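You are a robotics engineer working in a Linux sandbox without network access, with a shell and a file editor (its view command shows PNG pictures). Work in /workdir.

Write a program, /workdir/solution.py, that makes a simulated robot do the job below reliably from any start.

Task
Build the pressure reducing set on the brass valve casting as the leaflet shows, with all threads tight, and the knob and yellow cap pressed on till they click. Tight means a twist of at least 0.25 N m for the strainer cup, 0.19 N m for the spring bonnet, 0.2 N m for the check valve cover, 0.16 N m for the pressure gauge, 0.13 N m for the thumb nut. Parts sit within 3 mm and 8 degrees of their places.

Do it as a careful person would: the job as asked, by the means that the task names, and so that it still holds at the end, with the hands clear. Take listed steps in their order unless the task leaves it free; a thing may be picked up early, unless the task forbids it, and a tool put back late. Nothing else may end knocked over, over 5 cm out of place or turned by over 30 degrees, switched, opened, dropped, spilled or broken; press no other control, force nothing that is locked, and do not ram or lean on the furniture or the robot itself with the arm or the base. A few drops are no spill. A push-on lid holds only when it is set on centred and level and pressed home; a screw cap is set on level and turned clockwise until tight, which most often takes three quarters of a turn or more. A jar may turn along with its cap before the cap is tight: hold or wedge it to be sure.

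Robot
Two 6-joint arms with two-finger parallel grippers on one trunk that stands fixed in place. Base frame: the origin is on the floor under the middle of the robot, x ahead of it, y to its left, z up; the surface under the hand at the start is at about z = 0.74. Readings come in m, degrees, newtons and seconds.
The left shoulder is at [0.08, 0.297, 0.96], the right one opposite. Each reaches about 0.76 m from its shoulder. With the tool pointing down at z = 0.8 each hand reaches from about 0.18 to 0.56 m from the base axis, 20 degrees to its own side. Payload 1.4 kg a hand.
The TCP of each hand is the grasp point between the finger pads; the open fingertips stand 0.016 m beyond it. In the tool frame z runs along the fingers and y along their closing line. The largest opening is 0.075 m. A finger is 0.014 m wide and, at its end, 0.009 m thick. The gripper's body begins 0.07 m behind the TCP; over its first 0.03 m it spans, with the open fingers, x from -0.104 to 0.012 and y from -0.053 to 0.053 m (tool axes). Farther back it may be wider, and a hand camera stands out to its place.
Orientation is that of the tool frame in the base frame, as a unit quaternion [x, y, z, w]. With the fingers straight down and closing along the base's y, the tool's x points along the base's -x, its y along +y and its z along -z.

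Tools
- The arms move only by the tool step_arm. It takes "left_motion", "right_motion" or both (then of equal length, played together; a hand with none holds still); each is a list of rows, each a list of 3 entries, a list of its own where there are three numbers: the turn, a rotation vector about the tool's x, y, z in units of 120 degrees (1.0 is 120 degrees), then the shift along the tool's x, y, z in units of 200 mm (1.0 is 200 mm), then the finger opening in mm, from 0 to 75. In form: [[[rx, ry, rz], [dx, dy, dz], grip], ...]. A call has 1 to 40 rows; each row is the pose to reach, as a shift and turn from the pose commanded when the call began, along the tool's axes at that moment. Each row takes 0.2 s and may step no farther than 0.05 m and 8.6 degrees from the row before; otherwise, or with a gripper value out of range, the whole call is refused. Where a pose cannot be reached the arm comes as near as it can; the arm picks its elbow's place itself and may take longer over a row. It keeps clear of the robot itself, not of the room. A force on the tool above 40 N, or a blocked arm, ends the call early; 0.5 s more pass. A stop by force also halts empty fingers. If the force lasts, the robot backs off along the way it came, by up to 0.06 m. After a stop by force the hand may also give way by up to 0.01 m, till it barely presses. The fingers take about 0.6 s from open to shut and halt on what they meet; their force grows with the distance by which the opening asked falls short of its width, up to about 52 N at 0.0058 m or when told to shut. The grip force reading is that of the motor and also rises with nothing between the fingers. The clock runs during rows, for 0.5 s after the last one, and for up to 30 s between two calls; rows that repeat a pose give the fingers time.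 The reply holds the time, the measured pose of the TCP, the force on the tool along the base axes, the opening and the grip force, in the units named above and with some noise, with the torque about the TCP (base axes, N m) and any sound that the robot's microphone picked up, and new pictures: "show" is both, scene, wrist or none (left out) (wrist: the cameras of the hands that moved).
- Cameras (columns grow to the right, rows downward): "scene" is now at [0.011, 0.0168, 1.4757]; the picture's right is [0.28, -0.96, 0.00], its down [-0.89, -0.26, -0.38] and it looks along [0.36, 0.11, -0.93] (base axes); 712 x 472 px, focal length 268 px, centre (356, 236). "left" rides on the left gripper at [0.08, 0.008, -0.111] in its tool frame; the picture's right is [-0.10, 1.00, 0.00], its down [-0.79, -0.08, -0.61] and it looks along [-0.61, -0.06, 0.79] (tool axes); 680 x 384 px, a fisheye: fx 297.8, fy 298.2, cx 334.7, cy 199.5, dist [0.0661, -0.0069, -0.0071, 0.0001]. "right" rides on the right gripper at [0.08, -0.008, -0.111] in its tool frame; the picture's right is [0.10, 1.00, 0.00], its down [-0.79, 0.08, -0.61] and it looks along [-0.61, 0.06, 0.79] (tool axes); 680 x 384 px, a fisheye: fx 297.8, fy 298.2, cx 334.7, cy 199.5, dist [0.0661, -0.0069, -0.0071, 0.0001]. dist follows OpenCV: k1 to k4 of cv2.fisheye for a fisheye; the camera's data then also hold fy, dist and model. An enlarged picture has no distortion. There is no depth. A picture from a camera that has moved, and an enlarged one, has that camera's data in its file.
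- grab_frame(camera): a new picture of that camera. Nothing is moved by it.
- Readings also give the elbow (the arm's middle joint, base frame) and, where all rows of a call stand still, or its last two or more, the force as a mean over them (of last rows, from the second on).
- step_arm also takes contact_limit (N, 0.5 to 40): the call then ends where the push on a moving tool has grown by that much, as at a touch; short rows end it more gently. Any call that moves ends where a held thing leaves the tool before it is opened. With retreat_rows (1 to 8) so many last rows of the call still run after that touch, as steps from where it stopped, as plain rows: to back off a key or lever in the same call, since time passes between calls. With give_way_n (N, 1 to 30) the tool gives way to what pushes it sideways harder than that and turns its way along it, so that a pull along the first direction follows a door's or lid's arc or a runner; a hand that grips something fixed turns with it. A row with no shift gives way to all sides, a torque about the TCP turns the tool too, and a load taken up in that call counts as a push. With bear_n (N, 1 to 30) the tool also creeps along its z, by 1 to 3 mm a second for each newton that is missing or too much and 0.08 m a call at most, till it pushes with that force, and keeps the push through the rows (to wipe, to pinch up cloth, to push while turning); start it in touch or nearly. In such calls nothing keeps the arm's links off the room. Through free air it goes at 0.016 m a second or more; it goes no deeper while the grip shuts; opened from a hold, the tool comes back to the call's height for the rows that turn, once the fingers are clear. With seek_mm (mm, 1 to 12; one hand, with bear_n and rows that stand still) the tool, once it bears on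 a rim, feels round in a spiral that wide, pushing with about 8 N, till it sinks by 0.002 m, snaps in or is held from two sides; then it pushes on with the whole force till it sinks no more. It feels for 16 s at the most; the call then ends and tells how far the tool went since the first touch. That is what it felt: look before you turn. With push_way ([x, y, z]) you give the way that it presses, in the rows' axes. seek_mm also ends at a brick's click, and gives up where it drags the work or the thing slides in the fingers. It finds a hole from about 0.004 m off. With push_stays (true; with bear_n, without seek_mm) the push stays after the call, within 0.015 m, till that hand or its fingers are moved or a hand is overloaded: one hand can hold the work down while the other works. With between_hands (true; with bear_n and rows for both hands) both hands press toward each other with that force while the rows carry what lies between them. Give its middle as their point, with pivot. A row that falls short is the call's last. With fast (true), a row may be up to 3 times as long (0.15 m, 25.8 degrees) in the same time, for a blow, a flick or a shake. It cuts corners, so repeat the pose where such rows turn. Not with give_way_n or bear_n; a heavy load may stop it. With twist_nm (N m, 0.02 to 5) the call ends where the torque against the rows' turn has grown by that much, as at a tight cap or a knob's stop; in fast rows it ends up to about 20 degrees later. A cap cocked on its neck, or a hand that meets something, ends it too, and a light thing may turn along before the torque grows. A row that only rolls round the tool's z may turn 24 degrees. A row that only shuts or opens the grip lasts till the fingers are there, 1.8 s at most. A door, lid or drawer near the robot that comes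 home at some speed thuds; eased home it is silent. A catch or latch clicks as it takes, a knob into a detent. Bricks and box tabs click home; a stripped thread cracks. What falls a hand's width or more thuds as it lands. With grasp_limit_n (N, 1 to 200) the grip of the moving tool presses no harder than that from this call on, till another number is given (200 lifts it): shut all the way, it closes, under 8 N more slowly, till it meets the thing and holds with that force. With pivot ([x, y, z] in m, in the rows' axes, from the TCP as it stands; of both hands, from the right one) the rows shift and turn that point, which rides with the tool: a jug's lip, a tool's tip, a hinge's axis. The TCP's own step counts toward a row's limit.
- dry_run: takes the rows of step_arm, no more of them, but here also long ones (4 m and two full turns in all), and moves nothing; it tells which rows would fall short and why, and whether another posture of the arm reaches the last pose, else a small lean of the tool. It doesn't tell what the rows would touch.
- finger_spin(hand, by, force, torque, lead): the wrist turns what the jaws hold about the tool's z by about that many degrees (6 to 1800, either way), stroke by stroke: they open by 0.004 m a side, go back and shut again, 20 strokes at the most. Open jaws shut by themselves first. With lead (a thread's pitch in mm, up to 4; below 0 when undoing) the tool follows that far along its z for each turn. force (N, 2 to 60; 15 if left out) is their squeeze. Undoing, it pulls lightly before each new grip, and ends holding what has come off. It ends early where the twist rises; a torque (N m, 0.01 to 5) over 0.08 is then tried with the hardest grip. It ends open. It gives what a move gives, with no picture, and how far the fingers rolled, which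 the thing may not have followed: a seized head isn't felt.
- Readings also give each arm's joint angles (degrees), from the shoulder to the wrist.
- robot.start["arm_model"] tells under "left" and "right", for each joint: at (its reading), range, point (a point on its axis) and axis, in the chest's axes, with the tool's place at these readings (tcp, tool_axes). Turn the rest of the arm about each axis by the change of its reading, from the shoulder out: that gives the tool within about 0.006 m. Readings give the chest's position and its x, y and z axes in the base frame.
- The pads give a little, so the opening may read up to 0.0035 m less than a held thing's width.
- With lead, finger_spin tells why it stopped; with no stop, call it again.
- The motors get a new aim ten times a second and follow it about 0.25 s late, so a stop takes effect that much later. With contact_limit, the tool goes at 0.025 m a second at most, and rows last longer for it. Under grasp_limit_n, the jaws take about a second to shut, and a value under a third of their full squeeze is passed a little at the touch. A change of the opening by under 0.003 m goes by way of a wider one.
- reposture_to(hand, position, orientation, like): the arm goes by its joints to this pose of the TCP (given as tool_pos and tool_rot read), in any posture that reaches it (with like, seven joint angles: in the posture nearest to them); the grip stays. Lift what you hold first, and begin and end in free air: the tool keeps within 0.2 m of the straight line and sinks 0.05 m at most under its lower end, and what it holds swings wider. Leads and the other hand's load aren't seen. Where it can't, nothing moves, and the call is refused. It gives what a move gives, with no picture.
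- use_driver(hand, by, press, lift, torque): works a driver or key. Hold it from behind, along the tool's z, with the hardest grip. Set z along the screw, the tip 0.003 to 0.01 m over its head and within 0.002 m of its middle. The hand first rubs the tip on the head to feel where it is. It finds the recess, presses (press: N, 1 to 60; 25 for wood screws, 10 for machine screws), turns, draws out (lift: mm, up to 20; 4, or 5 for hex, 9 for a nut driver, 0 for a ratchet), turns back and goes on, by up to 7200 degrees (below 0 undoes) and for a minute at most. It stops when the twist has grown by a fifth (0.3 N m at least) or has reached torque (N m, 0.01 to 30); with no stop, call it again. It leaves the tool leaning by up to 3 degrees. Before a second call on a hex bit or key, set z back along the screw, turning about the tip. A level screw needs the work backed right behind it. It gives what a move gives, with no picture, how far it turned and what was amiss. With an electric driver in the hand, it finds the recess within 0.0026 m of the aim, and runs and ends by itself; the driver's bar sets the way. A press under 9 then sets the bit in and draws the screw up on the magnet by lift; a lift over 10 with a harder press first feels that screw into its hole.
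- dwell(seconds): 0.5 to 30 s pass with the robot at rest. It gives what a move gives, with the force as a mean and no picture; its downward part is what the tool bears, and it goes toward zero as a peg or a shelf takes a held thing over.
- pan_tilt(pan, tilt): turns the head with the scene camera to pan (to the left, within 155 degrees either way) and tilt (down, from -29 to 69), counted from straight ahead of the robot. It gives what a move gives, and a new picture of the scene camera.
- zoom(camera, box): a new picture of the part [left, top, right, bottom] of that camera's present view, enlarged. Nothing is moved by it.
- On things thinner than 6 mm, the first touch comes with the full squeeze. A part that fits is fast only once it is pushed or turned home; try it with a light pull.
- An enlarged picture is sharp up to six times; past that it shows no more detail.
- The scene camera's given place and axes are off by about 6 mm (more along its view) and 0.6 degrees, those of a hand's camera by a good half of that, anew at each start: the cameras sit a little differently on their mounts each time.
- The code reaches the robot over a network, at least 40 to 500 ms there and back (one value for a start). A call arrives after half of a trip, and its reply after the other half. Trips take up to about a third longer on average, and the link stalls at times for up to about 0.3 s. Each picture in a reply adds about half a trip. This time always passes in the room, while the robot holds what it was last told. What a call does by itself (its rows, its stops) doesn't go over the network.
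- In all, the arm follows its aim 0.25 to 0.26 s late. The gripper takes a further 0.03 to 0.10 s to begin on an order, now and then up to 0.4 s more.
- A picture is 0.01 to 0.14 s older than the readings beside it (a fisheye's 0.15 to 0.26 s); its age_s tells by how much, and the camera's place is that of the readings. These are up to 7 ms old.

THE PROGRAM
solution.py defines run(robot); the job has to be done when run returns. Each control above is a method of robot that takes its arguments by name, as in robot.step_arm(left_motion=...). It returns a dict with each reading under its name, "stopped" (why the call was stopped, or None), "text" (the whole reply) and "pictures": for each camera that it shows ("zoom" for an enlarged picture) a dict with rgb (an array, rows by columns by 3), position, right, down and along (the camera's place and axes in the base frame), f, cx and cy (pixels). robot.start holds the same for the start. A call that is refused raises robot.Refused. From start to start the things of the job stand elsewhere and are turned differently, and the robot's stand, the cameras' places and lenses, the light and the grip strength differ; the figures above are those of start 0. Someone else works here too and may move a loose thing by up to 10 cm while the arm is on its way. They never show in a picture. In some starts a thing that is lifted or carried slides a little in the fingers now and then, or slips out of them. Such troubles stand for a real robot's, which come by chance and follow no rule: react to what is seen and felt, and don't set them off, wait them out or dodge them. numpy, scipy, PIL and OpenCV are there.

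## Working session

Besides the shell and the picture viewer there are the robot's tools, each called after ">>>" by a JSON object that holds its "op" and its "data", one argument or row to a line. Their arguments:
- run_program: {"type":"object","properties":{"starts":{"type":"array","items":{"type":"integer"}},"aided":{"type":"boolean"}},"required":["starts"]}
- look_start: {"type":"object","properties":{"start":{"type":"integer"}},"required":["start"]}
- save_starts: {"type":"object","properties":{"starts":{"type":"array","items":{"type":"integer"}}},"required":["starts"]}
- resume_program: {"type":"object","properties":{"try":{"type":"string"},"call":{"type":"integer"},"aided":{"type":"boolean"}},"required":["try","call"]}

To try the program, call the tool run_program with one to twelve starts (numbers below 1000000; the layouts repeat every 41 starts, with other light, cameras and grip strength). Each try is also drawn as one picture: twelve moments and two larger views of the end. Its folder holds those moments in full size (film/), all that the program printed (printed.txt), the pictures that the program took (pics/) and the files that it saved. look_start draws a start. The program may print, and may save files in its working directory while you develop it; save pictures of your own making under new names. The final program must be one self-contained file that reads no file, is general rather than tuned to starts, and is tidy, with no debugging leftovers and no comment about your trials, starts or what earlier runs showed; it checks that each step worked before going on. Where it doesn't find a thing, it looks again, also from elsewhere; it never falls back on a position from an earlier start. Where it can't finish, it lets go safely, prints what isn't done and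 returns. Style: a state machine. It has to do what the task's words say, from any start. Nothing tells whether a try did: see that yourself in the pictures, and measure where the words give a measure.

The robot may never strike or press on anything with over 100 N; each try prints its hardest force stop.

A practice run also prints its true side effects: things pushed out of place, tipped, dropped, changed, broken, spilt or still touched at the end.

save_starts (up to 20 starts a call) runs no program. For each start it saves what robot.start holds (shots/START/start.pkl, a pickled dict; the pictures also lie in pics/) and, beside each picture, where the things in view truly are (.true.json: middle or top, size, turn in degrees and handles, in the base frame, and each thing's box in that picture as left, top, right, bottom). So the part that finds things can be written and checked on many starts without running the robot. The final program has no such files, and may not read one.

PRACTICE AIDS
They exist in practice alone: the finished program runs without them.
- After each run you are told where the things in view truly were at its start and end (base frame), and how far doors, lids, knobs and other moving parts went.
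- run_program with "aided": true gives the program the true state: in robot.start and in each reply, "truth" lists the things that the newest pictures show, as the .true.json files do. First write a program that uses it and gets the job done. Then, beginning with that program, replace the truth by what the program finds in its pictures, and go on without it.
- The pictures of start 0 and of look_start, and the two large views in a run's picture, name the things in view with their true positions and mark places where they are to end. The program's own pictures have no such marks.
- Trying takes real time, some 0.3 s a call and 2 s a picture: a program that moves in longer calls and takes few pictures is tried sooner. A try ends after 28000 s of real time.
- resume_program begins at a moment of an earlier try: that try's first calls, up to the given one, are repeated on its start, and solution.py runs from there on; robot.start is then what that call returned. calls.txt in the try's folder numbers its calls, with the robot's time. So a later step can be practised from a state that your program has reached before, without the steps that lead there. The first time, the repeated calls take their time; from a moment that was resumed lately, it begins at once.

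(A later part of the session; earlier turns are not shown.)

>>> {"op": "run_program", "data": {
  "starts": [2,3,4,5,6,7,8,9,11,12,13,16],
  "aided": true
}}

```text
start 2: the program ran to its end; ended at 1902 s after 1316 calls; force stops 0; side effects: none; picture: runs/027_start2/film.png
truly, at the start (base frame, m): valve casting middle [0.342, -0.32, 0.773], turned -90.0 degrees; strainer mesh middle [0.452, 0.22, 0.794], turned -90.0 degrees; cup seal middle [0.314, 0.22, 0.766], turned -90.0 degrees; reducer cartridge middle [0.357, 0.156, 0.771], turned 92.0 degrees; diaphragm middle [0.314, 0.15, 0.771], turned -90.0 degrees; slip ring middle [0.413, -0.079, 0.759], turned -107.0 degrees; coil spring middle [0.468, -0.195, 0.76], turned 34.0 degrees; spring plate middle [0.194, 0.18, 0.749], turned -71.0 degrees; check valve middle [0.402, -0.199, 0.758], turned -178.0 degrees; fibre washer middle [0.314, 0.01, 0.766], turned -90.0 degrees; stop lever middle [0.25, 0.124, 0.766], turned -90.0 degrees; strainer cup middle [0.517, 0.186, 0.771], turned -40.0 degrees; spring bonnet middle [0.399, 0.094, 0.791], turned -109.0 degrees; setting knob middle [0.245, -0.148, 0.749], turned -142.0 degrees; check valve cover middle [0.223, -0.268, 0.753], turned 47.0 degrees; test point cap middle [0.279, -0.221, 0.748], turned 123.0 degrees
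truly, at the end (base frame, m): valve casting middle [0.338, -0.319, 0.773], turned -96.0 degrees; strainer mesh middle [0.344, -0.261, 0.807], turned -170.0 degrees; cup seal middle [0.345, -0.261, 0.784], turned -66.0 degrees; slip ring middle [0.338, -0.32, 0.803], turned 175.0 degrees; coil spring middle [0.338, -0.32, 0.817], turned -55.0 degrees; spring plate middle [0.194, 0.18, 0.749], turned -71.0 degrees; check valve middle [0.333, -0.374, 0.795], turned 121.0 degrees; fibre washer middle [0.332, -0.374, 0.791], turned 117.0 degrees; stop lever middle [0.354, -0.182, 0.794], turned -99.0 degrees; strainer cup middle [0.345, -0.261, 0.816], turned -179.0 degrees; spring bonnet middle [0.338, -0.32, 0.83], turned 178.0 degrees; setting knob middle [0.338, -0.32, 0.864], turned 167.0 degrees; check valve cover middle [0.332, -0.374, 0.806], turned -71.0 degrees; test point cap middle [0.329, -0.406, 0.793], turned -49.0 degrees; pressure gauge middle [0.325, -0.44, 0.8], turned 166.0 degrees; thumb nut middle [0.351, -0.205, 0.803], turned -65.0 degrees

start 3: the program ran to its end; ended at 2376 s after 1870 calls; force stops 0; side effects: none; picture: runs/027_start3/film.png
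truly, at the start (base frame, m): valve casting middle [0.264, -0.196, 0.773], turned -83.0 degrees; strainer mesh middle [0.452, 0.37, 0.794], turned -90.0 degrees; cup seal middle [0.314, 0.37, 0.766], turned -90.0 degrees; reducer cartridge middle [0.205, 0.257, 0.757], turned 48.0 degrees; diaphragm middle [0.314, 0.3, 0.771], turned -90.0 degrees; slip ring middle [0.523, 0.28, 0.745], turned 60.0 degrees; coil spring middle [0.458, -0.102, 0.76], turned -147.0 degrees; spring plate middle [0.437, 0.122, 0.763], turned -112.0 degrees; check valve middle [0.181, 0.297, 0.75], turned 90.0 degrees; fibre washer middle [0.314, 0.16, 0.766], turned -90.0 degrees; stop lever middle [0.25, 0.274, 0.766], turned -90.0 degrees; strainer cup middle [0.522, 0.34, 0.771], turned 95.0 degrees; spring bonnet middle [0.45, 0.203, 0.791], turned 97.0 degrees; setting knob middle [0.301, 0.066, 0.763], turned 133.0 degrees; check valve cover middle [0.349, 0.237, 0.767], turned 169.0 degrees; test point cap middle [0.211, 0.112, 0.748], turned -20.0 degrees
truly, at the end (base frame, m): valve casting middle [0.313, -0.197, 0.773], turned -91.0 degrees; strainer mesh middle [0.314, -0.139, 0.807], turned 165.0 degrees; cup seal middle [0.314, -0.138, 0.784], turned 167.0 degrees; check valve middle [0.181, 0.297, 0.75], turned 90.0 degrees; fibre washer middle [0.312, -0.253, 0.791], turned -91.0 degrees; stop lever middle [0.242, 0.018, 0.745], turned -60.0 degrees; strainer cup middle [0.315, -0.139, 0.816], turned -12.0 degrees; spring bonnet middle [0.313, -0.199, 0.83], turned 100.0 degrees; setting knob middle [0.313, -0.199, 0.864], turned 98.0 degrees; check valve cover middle [0.312, -0.253, 0.806], turned 8.0 degrees; test point cap middle [0.311, -0.285, 0.793], turned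 168.0 degrees; pressure gauge middle [0.31, -0.319, 0.8], turned -43.0 degrees; thumb nut middle [0.316, -0.083, 0.803], turned 67.0 degrees; reducer kit board middle [0.352, 0.23, 0.754], turned -90.0 degrees; clip pack middle [0.312, 0.59, 0.749], turned -86.0 degrees; olive pack middle [0.422, 0.59, 0.749], turned -86.0 degrees
truly, parts that move: brown site box right front ear turns from 90 (shut) to 0 (open) degrees: -0 at the start, -0 to -0 on the way, -0 at the end; brown site box right inner wall turns from 90 (shut) to 0 (open) degrees: 0 at the start, 0 to 0 on the way, 0 at the end

start 4: the program ran to its end; ended at 2919 s after 1732 calls; force stops 0; side effects: none; picture: runs/027_start4/film.png
truly, at the start (base frame, m): valve casting middle [0.41, -0.198, 0.773], turned -86.0 degrees; strainer mesh middle [0.552, 0.37, 0.794], turned -90.0 degrees; cup seal middle [0.414, 0.37, 0.766], turned -90.0 degrees; reducer cartridge middle [0.624, 0.403, 0.757], turned 117.0 degrees; diaphragm middle [0.414, 0.3, 0.771], turned -90.0 degrees; slip ring middle [0.346, 0.033, 0.745], turned -125.0 degrees; coil spring middle [0.453, 0.46, 0.76], turned -1.0 degrees; spring plate middle [0.293, 0.291, 0.749], turned -87.0 degrees; check valve middle [0.558, 0.288, 0.772], turned -85.0 degrees; fibre washer middle [0.414, 0.16, 0.766], turned -90.0 degrees; stop lever middle [0.35, 0.274, 0.766], turned -90.0 degrees; strainer cup middle [0.547, 0.233, 0.785], turned -168.0 degrees; spring bonnet middle [0.449, 0.0, 0.762], turned -179.0 degrees; setting knob middle [0.516, 0.432, 0.749], turned 57.0 degrees; check valve cover middle [0.322, -0.036, 0.753], turned -14.0 degrees; test point cap middle [0.534, -0.192, 0.748], turned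 -158.0 degrees
truly, at the end (base frame, m): valve casting middle [0.412, -0.197, 0.773], turned -84.0 degrees; strainer mesh middle [0.406, -0.139, 0.807], turned -136.0 degrees; cup seal middle [0.406, -0.139, 0.784], turned 167.0 degrees; stop lever middle [0.398, -0.059, 0.794], turned -86.0 degrees; strainer cup middle [0.406, -0.139, 0.816], turned 146.0 degrees; spring bonnet middle [0.412, -0.198, 0.83], turned -102.0 degrees; setting knob middle [0.412, -0.198, 0.864], turned -49.0 degrees; check valve cover middle [0.417, -0.252, 0.806], turned 170.0 degrees; test point cap middle [0.421, -0.284, 0.793], turned -142.0 degrees; pressure gauge middle [0.424, -0.318, 0.8], turned -168.0 degrees; thumb nut middle [0.4, -0.083, 0.803], turned 42.0 degrees; reducer kit board middle [0.452, 0.23, 0.754], turned -90.0 degrees; clip pack middle [0.412, 0.59, 0.749], turned -86.0 degrees; olive pack middle [0.522, 0.59, 0.749], turned -86.0 degrees; brown site box right inner wall middle [0.404, 0.699, 0.741], turned to 0.0 degrees (shut 90.0, open 0.0)
truly, parts that move: brown site box right front ear turns from 90 (shut) to 0 (open) degrees: -0 at the start, -0 to -0 on the way, -0 at the end; brown site box right inner wall turns from 90 (shut) to 0 (open) degrees: 0 at the start, 0 to 0 on the way, 0 at the end; brown site box right wall top turns from 90 (shut) to 0 (open) degrees: 0 at the start, 0 to 0 on the way, 0 at the end; brown site box right outer wall turns from 90 (shut) to 0 (open) degrees: 0 at the start, 0 to 0 on the way, 0 at the end; brown site box front wall turns from 90 (shut) to 0 (open) degrees: 0 at the start, 0 to 0 on the way, 0 at the end

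start 5: the program ran to its end; ended at 2655 s after 1979 calls; force stops 1, the hardest at 40 N; side effects: none; picture: runs/027_start5/film.png
truly, at the start (base frame, m): valve casting middle [0.498, -0.149, 0.773], turned -99.0 degrees; strainer mesh middle [0.602, 0.42, 0.794], turned -90.0 degrees; cup seal middle [0.464, 0.42, 0.766], turned -90.0 degrees; reducer cartridge middle [0.695, 0.356, 0.757], turned 101.0 degrees; diaphragm middle [0.464, 0.35, 0.771], turned -90.0 degrees; slip ring middle [0.609, 0.001, 0.745], turned -14.0 degrees; coil spring middle [0.663, 0.41, 0.76], turned -59.0 degrees; spring plate middle [0.647, 0.33, 0.752], turned -12.0 degrees; check valve middle [0.407, 0.491, 0.75], turned -179.0 degrees; fibre washer middle [0.464, 0.21, 0.766], turned -90.0 degrees; stop lever middle [0.4, 0.324, 0.766], turned -90.0 degrees; strainer cup middle [0.565, 0.481, 0.771], turned 168.0 degrees; spring bonnet middle [0.567, 0.148, 0.791], turned 24.0 degrees; setting knob middle [0.466, 0.09, 0.749], turned 59.0 degrees; check valve cover middle [0.35, 0.207, 0.753], turned 37.0 degrees; test point cap middle [0.509, 0.252, 0.762], turned 151.0 degrees
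truly, at the end (base frame, m): valve casting middle [0.425, -0.157, 0.773], turned -109.0 degrees; strainer mesh middle [0.444, -0.102, 0.807], turned 36.0 degrees; cup seal middle [0.444, -0.102, 0.784], turned -163.0 degrees; fibre washer middle [0.408, -0.21, 0.791], turned 27.0 degrees; stop lever middle [0.353, -0.029, 0.745], turned -135.0 degrees; strainer cup middle [0.444, -0.102, 0.816], turned -75.0 degrees; spring bonnet middle [0.425, -0.159, 0.83], turned -166.0 degrees; setting knob middle [0.425, -0.158, 0.864], turned 8.0 degrees; check valve cover middle [0.408, -0.21, 0.806], turned -166.0 degrees; test point cap middle [0.398, -0.24, 0.793], turned -90.0 degrees; pressure gauge middle [0.387, -0.272, 0.8], turned -74.0 degrees; thumb nut middle [0.462, -0.049, 0.803], turned 18.0 degrees; reducer kit board middle [0.502, 0.28, 0.754], turned -90.0 degrees; clip pack middle [0.462, 0.64, 0.749], turned -86.0 degrees; olive pack middle [0.572, 0.64, 0.749], turned -86.0 degrees
truly, parts that move: brown site box right front ear turns from 90 (shut) to 0 (open) degrees: -0 at the start, -0 to -0 on the way, -0 at the end; brown site box right inner wall turns from 90 (shut) to 0 (open) degrees: 0 at the start, 0 to 0 on the way, 0 at the end

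start 6: the program ran to its end; ended at 2118 s after 1483 calls; force stops 0; side effects: none; picture: runs/027_start6/film.png
truly, at the start (base frame, m): valve casting middle [0.459, -0.191, 0.773], turned -80.0 degrees; strainer mesh middle [0.502, 0.37, 0.794], turned -90.0 degrees; cup seal middle [0.364, 0.37, 0.766], turned -90.0 degrees; reducer cartridge middle [0.344, 0.439, 0.757], turned 21.0 degrees; diaphragm middle [0.364, 0.3, 0.771], turned -90.0 degrees; slip ring middle [0.337, 0.031, 0.745], turned 72.0 degrees; coil spring middle [0.251, 0.308, 0.76], turned 106.0 degrees; spring plate middle [0.524, 0.07, 0.763], turned 0.0 degrees; check valve middle [0.583, 0.32, 0.758], turned 15.0 degrees; fibre washer middle [0.364, 0.16, 0.766], turned -90.0 degrees; stop lever middle [0.3, 0.274, 0.766], turned -90.0 degrees; strainer cup middle [0.459, 0.095, 0.785], turned 43.0 degrees; spring bonnet middle [0.41, 0.451, 0.777], turned 29.0 degrees; setting knob middle [0.241, -0.012, 0.749], turned 128.0 degrees; check valve cover middle [0.258, 0.052, 0.759], turned -176.0 degrees; test point cap middle [0.248, 0.236, 0.748], turned 12.0 degrees
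truly, at the end (base frame, m): valve casting middle [0.461, -0.196, 0.773], turned -91.0 degrees; strainer mesh middle [0.463, -0.138, 0.807], turned 172.0 degrees; cup seal middle [0.463, -0.138, 0.784], turned -146.0 degrees; stop lever middle [0.466, -0.059, 0.794], turned -95.0 degrees; strainer cup middle [0.463, -0.138, 0.816], turned -42.0 degrees; spring bonnet middle [0.461, -0.198, 0.83], turned -27.0 degrees; setting knob middle [0.461, -0.198, 0.864], turned 76.0 degrees; check valve cover middle [0.46, -0.252, 0.806], turned -131.0 degrees; test point cap middle [0.459, -0.284, 0.793], turned -152.0 degrees; pressure gauge middle [0.458, -0.318, 0.8], turned 9.0 degrees; thumb nut middle [0.464, -0.082, 0.803], turned -8.0 degrees; reducer kit board middle [0.402, 0.23, 0.754], turned -90.0 degrees; clip pack middle [0.362, 0.59, 0.749], turned -86.0 degrees; olive pack middle [0.472, 0.59, 0.749], turned -86.0 degrees; brown site box right inner wall middle [0.354, 0.699, 0.741], turned to 0.0 degrees (shut 90.0, open 0.0); brown site box right wall top middle [0.354, 0.728, 0.741], turned to 0.0 degrees (shut 90.0, open 0.0)
truly, parts that move: brown site box right front ear turns from 90 (shut) to 0 (open) degrees: -0 at the start, -0 to -0 on the way, -0 at the end; brown site box right inner wall turns from 90 (shut) to 0 (open) degrees: 0 at the start, 0 to 0 on the way, 0 at the end; brown site box right wall top turns from 90 (shut) to 0 (open) degrees: 0 at the start, 0 to 0 on the way, 0 at the end

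start 7: the program ran to its end; ended at 3443 s after 2397 calls; force stops 0; side effects: none; picture: runs/027_start7/film.png
truly, at the start (base frame, m): valve casting middle [0.486, -0.179, 0.773], turned 95.0 degrees; strainer mesh middle [0.552, 0.32, 0.794], turned -90.0 degrees; cup seal middle [0.414, 0.32, 0.766], turned -90.0 degrees; reducer cartridge middle [0.539, 0.201, 0.771], turned -2.0 degrees; diaphragm middle [0.414, 0.25, 0.771], turned -90.0 degrees; slip ring middle [0.577, -0.002, 0.753], turned 162.0 degrees; coil spring middle [0.359, -0.106, 0.76], turned 71.0 degrees; spring plate middle [0.404, -0.042, 0.749], turned -89.0 degrees; check valve middle [0.58, -0.104, 0.758], turned -103.0 degrees; fibre washer middle [0.414, 0.11, 0.766], turned -90.0 degrees; stop lever middle [0.35, 0.224, 0.766], turned -90.0 degrees; strainer cup middle [0.636, 0.267, 0.771], turned -171.0 degrees; spring bonnet middle [0.513, 0.409, 0.777], turned 51.0 degrees; setting knob middle [0.331, -0.018, 0.749], turned 114.0 degrees; check valve cover middle [0.354, -0.229, 0.753], turned 176.0 degrees; test point cap middle [0.527, -0.039, 0.748], turned 4.0 degrees
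truly, at the end (base frame, m): valve casting middle [0.5, -0.182, 0.773], turned 82.0 degrees; strainer mesh middle [0.492, -0.24, 0.807], turned -169.0 degrees; cup seal middle [0.492, -0.24, 0.784], turned 16.0 degrees; fibre washer middle [0.507, -0.128, 0.791], turned -57.0 degrees; stop lever middle [0.48, -0.319, 0.794], turned 80.0 degrees; strainer cup middle [0.492, -0.24, 0.816], turned 55.0 degrees; spring bonnet middle [0.5, -0.181, 0.83], turned 50.0 degrees; setting knob middle [0.5, -0.181, 0.864], turned -45.0 degrees; check valve cover middle [0.507, -0.127, 0.806], turned -69.0 degrees; pressure gauge middle [0.516, -0.062, 0.8], turned 34.0 degrees; thumb nut middle [0.485, -0.296, 0.803], turned 74.0 degrees; clip pack middle [0.412, 0.54, 0.749], turned -86.0 degrees; reducer kit board middle [0.451, 0.18, 0.754], turned -90.0 degrees; olive pack middle [0.522, 0.54, 0.749], turned -86.0 degrees; brown site box right inner wall middle [0.404, 0.649, 0.741], turned to 0.0 degrees (shut 90.0, open 0.0); brown site box right wall top middle [0.404, 0.678, 0.741], turned to 0.0 degrees (shut 90.0, open 0.0)
truly, parts that move: brown site box right front ear turns from 90 (shut) to 0 (open) degrees: -0 at the start, -0 to -0 on the way, -0 at the end; brown site box right inner wall turns from 90 (shut) to 0 (open) degrees: 0 at the start, 0 to 0 on the way, 0 at the end; brown site box right wall top turns from 90 (shut) to 0 (open) degrees: 0 at the start, 0 to 0 on the way, 0 at the end; brown site box front wall turns from 90 (shut) to 0 (open) degrees: 0 at the start, 0 to 0 on the way, 0 at the end; brown site box right outer wall turns from 90 (shut) to 0 (open) degrees: 0 at the start, 0 to 0 on the way, 0 at the end; brown site box right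 back ear turns from 90 (shut) to 0 (open) degrees: 0 at the start, 0 to 0 on the way, 0 at the end

start 8: the program ran to its end; ended at 2842 s after 2023 calls; force stops 0; side effects: none; picture: runs/027_start8/film.png
truly, at the start (base frame, m): valve casting middle [0.419, -0.318, 0.773], turned -110.0 degrees; strainer mesh middle [0.602, 0.27, 0.794], turned -90.0 degrees; cup seal middle [0.464, 0.27, 0.766], turned -90.0 degrees; reducer cartridge middle [0.684, 0.304, 0.757], turned 52.0 degrees; diaphragm middle [0.464, 0.2, 0.771], turned -90.0 degrees; slip ring middle [0.401, -0.05, 0.754], turned 157.0 degrees; coil spring middle [0.342, -0.023, 0.76], turned 83.0 degrees; spring plate middle [0.592, 0.157, 0.763], turned 153.0 degrees; check valve middle [0.38, 0.097, 0.772], turned 115.0 degrees; fibre washer middle [0.464, 0.06, 0.766], turned -90.0 degrees; stop lever middle [0.4, 0.174, 0.766], turned -90.0 degrees; strainer cup middle [0.498, 0.129, 0.785], turned 121.0 degrees; spring bonnet middle [0.534, 0.29, 0.791], turned -154.0 degrees; setting knob middle [0.52, -0.096, 0.749], turned -151.0 degrees; check valve cover middle [0.603, -0.104, 0.753], turned 10.0 degrees; test point cap middle [0.475, -0.077, 0.748], turned 46.0 degrees
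truly, at the end (base frame, m): valve casting middle [0.415, -0.31, 0.773], turned -120.0 degrees; strainer mesh middle [0.443, -0.259, 0.807], turned -72.0 degrees; cup seal middle [0.443, -0.259, 0.784], turned -125.0 degrees; fibre washer middle [0.454, 0.071, 0.766], turned -93.0 degrees; stop lever middle [0.483, -0.19, 0.794], turned -122.0 degrees; strainer cup middle [0.443, -0.259, 0.816], turned 102.0 degrees; spring bonnet middle [0.414, -0.311, 0.83], turned -132.0 degrees; setting knob middle [0.414, -0.311, 0.864], turned 76.0 degrees; check valve cover middle [0.387, -0.358, 0.804], turned 75.0 degrees; test point cap middle [0.355, -0.177, 0.748], turned 95.0 degrees; pressure gauge middle [0.355, -0.416, 0.8], turned -24.0 degrees; thumb nut middle [0.471, -0.21, 0.803], turned -30.0 degrees; clip pack middle [0.462, 0.49, 0.749], turned -86.0 degrees; brown site box right inner wall middle [0.454, 0.599, 0.741], turned to 0.0 degrees (shut 90.0, open 0.0); reducer kit board middle [0.496, 0.139, 0.754], turned -94.0 degrees; olive pack middle [0.572, 0.49, 0.749], turned -86.0 degrees
truly, parts that move: brown site box right front ear turns from 90 (shut) to 0 (open) degrees: -0 at the start, -0 to -0 on the way, -0 at the end; brown site box front wall turns from 90 (shut) to 0 (open) degrees: 0 at the start, 0 to 0 on the way, 0 at the end; brown site box right inner wall turns from 90 (shut) to 0 (open) degrees: 0 at the start, 0 to 0 on the way, 0 at the end; brown site box right wall top turns from 90 (shut) to 0 (open) degrees: 0 at the start, 0 to 0 on the way, 0 at the end

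start 9: the program ran to its end; ended at 2361 s after 1737 calls; force stops 0; side effects: none; picture: runs/027_start9/film.png
truly, at the start (base frame, m): valve casting middle [0.414, -0.242, 0.773], turned 89.0 degrees; strainer mesh middle [0.552, 0.27, 0.794], turned -90.0 degrees; cup seal middle [0.414, 0.27, 0.766], turned -90.0 degrees; reducer cartridge middle [0.36, 0.078, 0.771], turned 140.0 degrees; diaphragm middle [0.414, 0.2, 0.771], turned -90.0 degrees; slip ring middle [0.604, 0.284, 0.745], turned -111.0 degrees; coil spring middle [0.3, 0.203, 0.76], turned -149.0 degrees; spring plate middle [0.463, 0.025, 0.763], turned -146.0 degrees; check valve middle [0.297, -0.132, 0.758], turned 3.0 degrees; fibre washer middle [0.414, 0.06, 0.766], turned -90.0 degrees; stop lever middle [0.35, 0.174, 0.766], turned -90.0 degrees; strainer cup middle [0.514, 0.347, 0.771], turned -123.0 degrees; spring bonnet middle [0.384, 0.345, 0.777], turned -76.0 degrees; setting knob middle [0.489, -0.052, 0.757], turned 155.0 degrees; check valve cover middle [0.321, -0.106, 0.755], turned -62.0 degrees; test point cap middle [0.337, -0.131, 0.748], turned 14.0 degrees
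truly, at the end (base frame, m): valve casting middle [0.416, -0.241, 0.773], turned 88.0 degrees; strainer mesh middle [0.413, -0.299, 0.807], turned 97.0 degrees; cup seal middle [0.413, -0.299, 0.784], turned 99.0 degrees; check valve middle [0.417, -0.186, 0.795], turned 5.0 degrees; fibre washer middle [0.418, -0.186, 0.791], turned 75.0 degrees; stop lever middle [0.41, -0.379, 0.794], turned 86.0 degrees; strainer cup middle [0.414, -0.3, 0.816], turned 137.0 degrees; spring bonnet middle [0.416, -0.24, 0.83], turned -153.0 degrees; setting knob middle [0.416, -0.24, 0.864], turned 63.0 degrees; check valve cover middle [0.307, -0.215, 0.755], turned 8.0 degrees; test point cap middle [0.419, -0.154, 0.793], turned 59.0 degrees; pressure gauge middle [0.42, -0.12, 0.8], turned -87.0 degrees; thumb nut middle [0.412, -0.356, 0.803], turned -160.0 degrees; clip pack middle [0.412, 0.49, 0.749], turned -86.0 degrees; olive pack middle [0.522, 0.49, 0.749], turned -86.0 degrees; brown site box right inner wall middle [0.404, 0.599, 0.741], turned to 0.0 degrees (shut 90.0, open 0.0)
truly, parts that move: brown site box right inner wall turns from 90 (shut) to 0 (open) degrees: 0 at the start, 0 to 0 on the way, 0 at the end; brown site box right front ear turns from 90 (shut) to 0 (open) degrees: -0 at the start, -0 to -0 on the way, -0 at the end; brown site box front wall turns from 90 (shut) to 0 (open) degrees: 0 at the start, 0 to 0 on the way, 0 at the end

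start 11: the program ran to its end; ended at 2045 s after 1425 calls; force stops 0; side effects: none; picture: runs/027_start11/film.png
truly, at the start (base frame, m): valve casting middle [0.338, -0.303, 0.773], turned -102.0 degrees; strainer mesh middle [0.452, 0.27, 0.794], turned -90.0 degrees; cup seal middle [0.314, 0.27, 0.766], turned -90.0 degrees; reducer cartridge middle [0.405, 0.107, 0.771], turned 31.0 degrees; diaphragm middle [0.314, 0.2, 0.771], turned -90.0 degrees; slip ring middle [0.359, -0.001, 0.759], turned 106.0 degrees; coil spring middle [0.24, -0.036, 0.774], turned -38.0 degrees; spring plate middle [0.244, 0.273, 0.763], turned -24.0 degrees; check valve middle [0.357, 0.127, 0.772], turned -36.0 degrees; fibre washer middle [0.314, 0.06, 0.766], turned -90.0 degrees; stop lever middle [0.25, 0.174, 0.766], turned -90.0 degrees; strainer cup middle [0.5, 0.33, 0.771], turned 56.0 degrees; spring bonnet middle [0.349, 0.362, 0.777], turned -89.0 degrees; setting knob middle [0.46, -0.07, 0.749], turned -161.0 degrees; check valve cover middle [0.192, 0.27, 0.753], turned 85.0 degrees; test point cap middle [0.287, 0.108, 0.762], turned 92.0 degrees
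truly, at the end (base frame, m): valve casting middle [0.335, -0.299, 0.773], turned -108.0 degrees; strainer mesh middle [0.353, -0.244, 0.807], turned 173.0 degrees; cup seal middle [0.354, -0.244, 0.784], turned -147.0 degrees; stop lever middle [0.379, -0.168, 0.794], turned -108.0 degrees; strainer cup middle [0.353, -0.244, 0.816], turned 11.0 degrees; spring bonnet middle [0.335, -0.301, 0.83], turned -145.0 degrees; setting knob middle [0.335, -0.301, 0.864], turned 115.0 degrees; check valve cover middle [0.318, -0.352, 0.806], turned -32.0 degrees; test point cap middle [0.308, -0.382, 0.793], turned -59.0 degrees; pressure gauge middle [0.297, -0.415, 0.801], turned -62.0 degrees; thumb nut middle [0.181, 0.164, 0.747], turned 176.0 degrees; clip pack middle [0.312, 0.49, 0.749], turned -86.0 degrees; olive pack middle [0.422, 0.49, 0.749], turned -86.0 degrees; reducer kit board middle [0.352, 0.13, 0.754], turned -90.0 degrees; brown site box right inner wall middle [0.304, 0.599, 0.741], turned to 0.0 degrees (shut 90.0, open 0.0); brown site box right wall top middle [0.304, 0.628, 0.741], turned to 0.0 degrees (shut 90.0, open 0.0)
truly, parts that move: brown site box right front ear turns from 90 (shut) to 0 (open) degrees: -0 at the start, -0 to -0 on the way, -0 at the end; brown site box right inner wall turns from 90 (shut) to 0 (open) degrees: 0 at the start, 0 to 0 on the way, 0 at the end; brown site box right wall top turns from 90 (shut) to 0 (open) degrees: 0 at the start, 0 to 0 on the way, 0 at the end; brown site box right outer wall turns from 90 (shut) to 0 (open) degrees: 0 at the start, 0 to 0 on the way, 0 at the end; brown site box front wall turns from 90 (shut) to 0 (open) degrees: 0 at the start, 0 to 0 on the way, 0 at the end

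start 12: the program ran to its end; ended at 1851 s after 1441 calls; force stops 0; side effects: none; picture: runs/027_start12/film.png
truly, at the start (base frame, m): valve casting middle [0.308, -0.238, 0.773], turned -77.0 degrees; strainer mesh middle [0.502, 0.32, 0.794], turned -90.0 degrees; cup seal middle [0.364, 0.32, 0.766], turned -90.0 degrees; reducer cartridge middle [0.435, 0.408, 0.757], turned -173.0 degrees; diaphragm middle [0.364, 0.25, 0.771], turned -90.0 degrees; slip ring middle [0.282, 0.049, 0.759], turned 20.0 degrees; coil spring middle [0.572, 0.334, 0.76], turned 140.0 degrees; spring plate middle [0.525, 0.225, 0.763], turned -56.0 degrees; check valve middle [0.491, -0.078, 0.758], turned -2.0 degrees; fibre washer middle [0.364, 0.11, 0.766], turned -90.0 degrees; stop lever middle [0.3, 0.224, 0.766], turned -90.0 degrees; strainer cup middle [0.394, -0.046, 0.76], turned -89.0 degrees; spring bonnet middle [0.511, 0.384, 0.777], turned 94.0 degrees; setting knob middle [0.431, -0.115, 0.749], turned -126.0 degrees; check valve cover middle [0.245, 0.241, 0.753], turned 30.0 degrees; test point cap middle [0.474, 0.04, 0.762], turned 5.0 degrees
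truly, at the end (base frame, m): valve casting middle [0.306, -0.237, 0.773], turned -80.0 degrees; strainer mesh middle [0.295, -0.18, 0.807], turned -158.0 degrees; cup seal middle [0.296, -0.18, 0.784], turned -33.0 degrees; fibre washer middle [0.315, -0.292, 0.791], turned -90.0 degrees; stop lever middle [0.282, -0.101, 0.794], turned -82.0 degrees; strainer cup middle [0.296, -0.179, 0.816], turned 75.0 degrees; spring bonnet middle [0.306, -0.238, 0.83], turned 73.0 degrees; setting knob middle [0.306, -0.238, 0.864], turned -140.0 degrees; check valve cover middle [0.315, -0.292, 0.806], turned -117.0 degrees; test point cap middle [0.321, -0.323, 0.793], turned 142.0 degrees; pressure gauge middle [0.327, -0.357, 0.8], turned 52.0 degrees; thumb nut middle [0.286, -0.124, 0.803], turned -69.0 degrees; clip pack middle [0.362, 0.54, 0.749], turned -86.0 degrees; reducer kit board middle [0.402, 0.18, 0.754], turned -90.0 degrees; olive pack middle [0.472, 0.54, 0.749], turned -86.0 degrees; brown site box right inner wall middle [0.354, 0.649, 0.741], turned to 0.0 degrees (shut 90.0, open 0.0)
truly, parts that move: brown site box right inner wall turns from 90 (shut) to 0 (open) degrees: 0 at the start, 0 to 0 on the way, 0 at the end

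start 13: the program ran to its end; ended at 2519 s after 1736 calls; force stops 0; side effects: none; picture: runs/027_start13/film.png
truly, at the start (base frame, m): valve casting middle [0.508, -0.229, 0.773], turned 72.0 degrees; strainer mesh middle [0.552, 0.32, 0.794], turned -90.0 degrees; cup seal middle [0.414, 0.32, 0.766], turned -90.0 degrees; reducer cartridge middle [0.284, 0.127, 0.751], turned 90.0 degrees; diaphragm middle [0.414, 0.25, 0.771], turned -90.0 degrees; slip ring middle [0.309, 0.219, 0.754], turned 90.0 degrees; coil spring middle [0.457, 0.171, 0.774], turned -68.0 degrees; spring plate middle [0.404, -0.006, 0.749], turned 27.0 degrees; check valve middle [0.501, 0.151, 0.772], turned 5.0 degrees; fibre washer middle [0.414, 0.11, 0.766], turned -90.0 degrees; stop lever middle [0.35, 0.224, 0.766], turned -90.0 degrees; strainer cup middle [0.643, 0.31, 0.76], turned 88.0 degrees; spring bonnet middle [0.495, 0.067, 0.791], turned 99.0 degrees; setting knob middle [0.493, -0.024, 0.749], turned -88.0 degrees; check valve cover middle [0.351, 0.348, 0.767], turned 69.0 degrees; test point cap middle [0.47, 0.299, 0.762], turned -152.0 degrees
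truly, at the end (base frame, m): valve casting middle [0.441, -0.238, 0.773], turned 66.0 degrees; strainer mesh middle [0.417, -0.291, 0.807], turned 150.0 degrees; cup seal middle [0.417, -0.292, 0.784], turned -40.0 degrees; fibre washer middle [0.464, -0.188, 0.791], turned 4.0 degrees; stop lever middle [0.383, -0.364, 0.794], turned 63.0 degrees; strainer cup middle [0.417, -0.292, 0.816], turned -19.0 degrees; spring bonnet middle [0.442, -0.237, 0.83], turned 37.0 degrees; setting knob middle [0.442, -0.237, 0.864], turned -9.0 degrees; check valve cover middle [0.464, -0.188, 0.806], turned 128.0 degrees; test point cap middle [0.477, -0.158, 0.793], turned -117.0 degrees; pressure gauge middle [0.491, -0.127, 0.801], turned 148.0 degrees; thumb nut middle [0.394, -0.343, 0.803], turned 119.0 degrees; clip pack middle [0.412, 0.54, 0.749], turned -86.0 degrees; reducer kit board middle [0.452, 0.18, 0.754], turned -90.0 degrees; olive pack middle [0.522, 0.54, 0.749], turned -86.0 degrees; brown site box right inner wall middle [0.404, 0.649, 0.741], turned to 0.0 degrees (shut 90.0, open 0.0)
truly, parts that move: brown site box right inner wall turns from 90 (shut) to 0 (open) degrees: 0 at the start, 0 to 0 on the way, 0 at the end

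start 16: the program ran to its end; ended at 2085 s after 1553 calls; force stops 0; side effects: none; picture: runs/027_start16/film.png
truly, at the start (base frame, m): valve casting middle [0.356, -0.294, 0.773], turned -73.0 degrees; strainer mesh middle [0.502, 0.27, 0.794], turned -90.0 degrees; cup seal middle [0.364, 0.27, 0.766], turned -90.0 degrees; reducer cartridge middle [0.437, 0.236, 0.771], turned 26.0 degrees; diaphragm middle [0.364, 0.2, 0.771], turned -90.0 degrees; slip ring middle [0.393, 0.341, 0.745], turned 84.0 degrees; coil spring middle [0.497, -0.072, 0.76], turned -70.0 degrees; spring plate middle [0.375, 0.124, 0.763], turned 51.0 degrees; check valve middle [0.442, 0.021, 0.772], turned 81.0 degrees; fibre washer middle [0.364, 0.06, 0.766], turned -90.0 degrees; stop lever middle [0.3, 0.174, 0.766], turned -90.0 degrees; strainer cup middle [0.462, 0.149, 0.785], turned 149.0 degrees; spring bonnet middle [0.473, 0.345, 0.777], turned 65.0 degrees; setting knob middle [0.502, -0.145, 0.749], turned -8.0 degrees; check valve cover middle [0.239, 0.061, 0.753], turned -123.0 degrees; test point cap middle [0.275, 0.272, 0.762], turned 127.0 degrees
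truly, at the end (base frame, m): valve casting middle [0.353, -0.291, 0.773], turned -72.0 degrees; strainer mesh middle [0.335, -0.235, 0.807], turned -165.0 degrees; cup seal middle [0.335, -0.235, 0.784], turned -90.0 degrees; fibre washer middle [0.37, -0.343, 0.791], turned 99.0 degrees; stop lever middle [0.301, 0.193, 0.766], turned -91.0 degrees; strainer cup middle [0.335, -0.235, 0.816], turned 85.0 degrees; spring bonnet middle [0.354, -0.292, 0.83], turned -44.0 degrees; setting knob middle [0.354, -0.292, 0.864], turned -91.0 degrees; check valve cover middle [0.37, -0.344, 0.806], turned 172.0 degrees; test point cap middle [0.38, -0.374, 0.793], turned -31.0 degrees; pressure gauge middle [0.391, -0.406, 0.8], turned -78.0 degrees; thumb nut middle [0.318, -0.182, 0.803], turned -62.0 degrees; clip pack middle [0.362, 0.49, 0.749], turned -86.0 degrees; olive pack middle [0.472, 0.49, 0.749], turned -86.0 degrees; reducer kit board middle [0.402, 0.148, 0.754], turned -91.0 degrees; brown site box right inner wall middle [0.354, 0.599, 0.741], turned to 0.0 degrees (shut 90.0, open 0.0)
truly, parts that move: brown site box right front ear turns from 90 (shut) to 0 (open) degrees: -0 at the start, -0 to -0 on the way, -0 at the end; brown site box front wall turns from 90 (shut) to 0 (open) degrees: 0 at the start, 0 to 0 on the way, 0 at the end; brown site box right inner wall turns from 90 (shut) to 0 (open) degrees: 0 at the start, 0 to 0 on the way, 0 at the end; brown site box right wall top turns from 90 (shut) to 0 (open) degrees: 0 at the start, 0 to 0 on the way, 0 at the end; brown site box right outer wall turns from 90 (shut) to 0 (open) degrees: 0 at the start, 0 to 0 on the way, 0 at the end
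```

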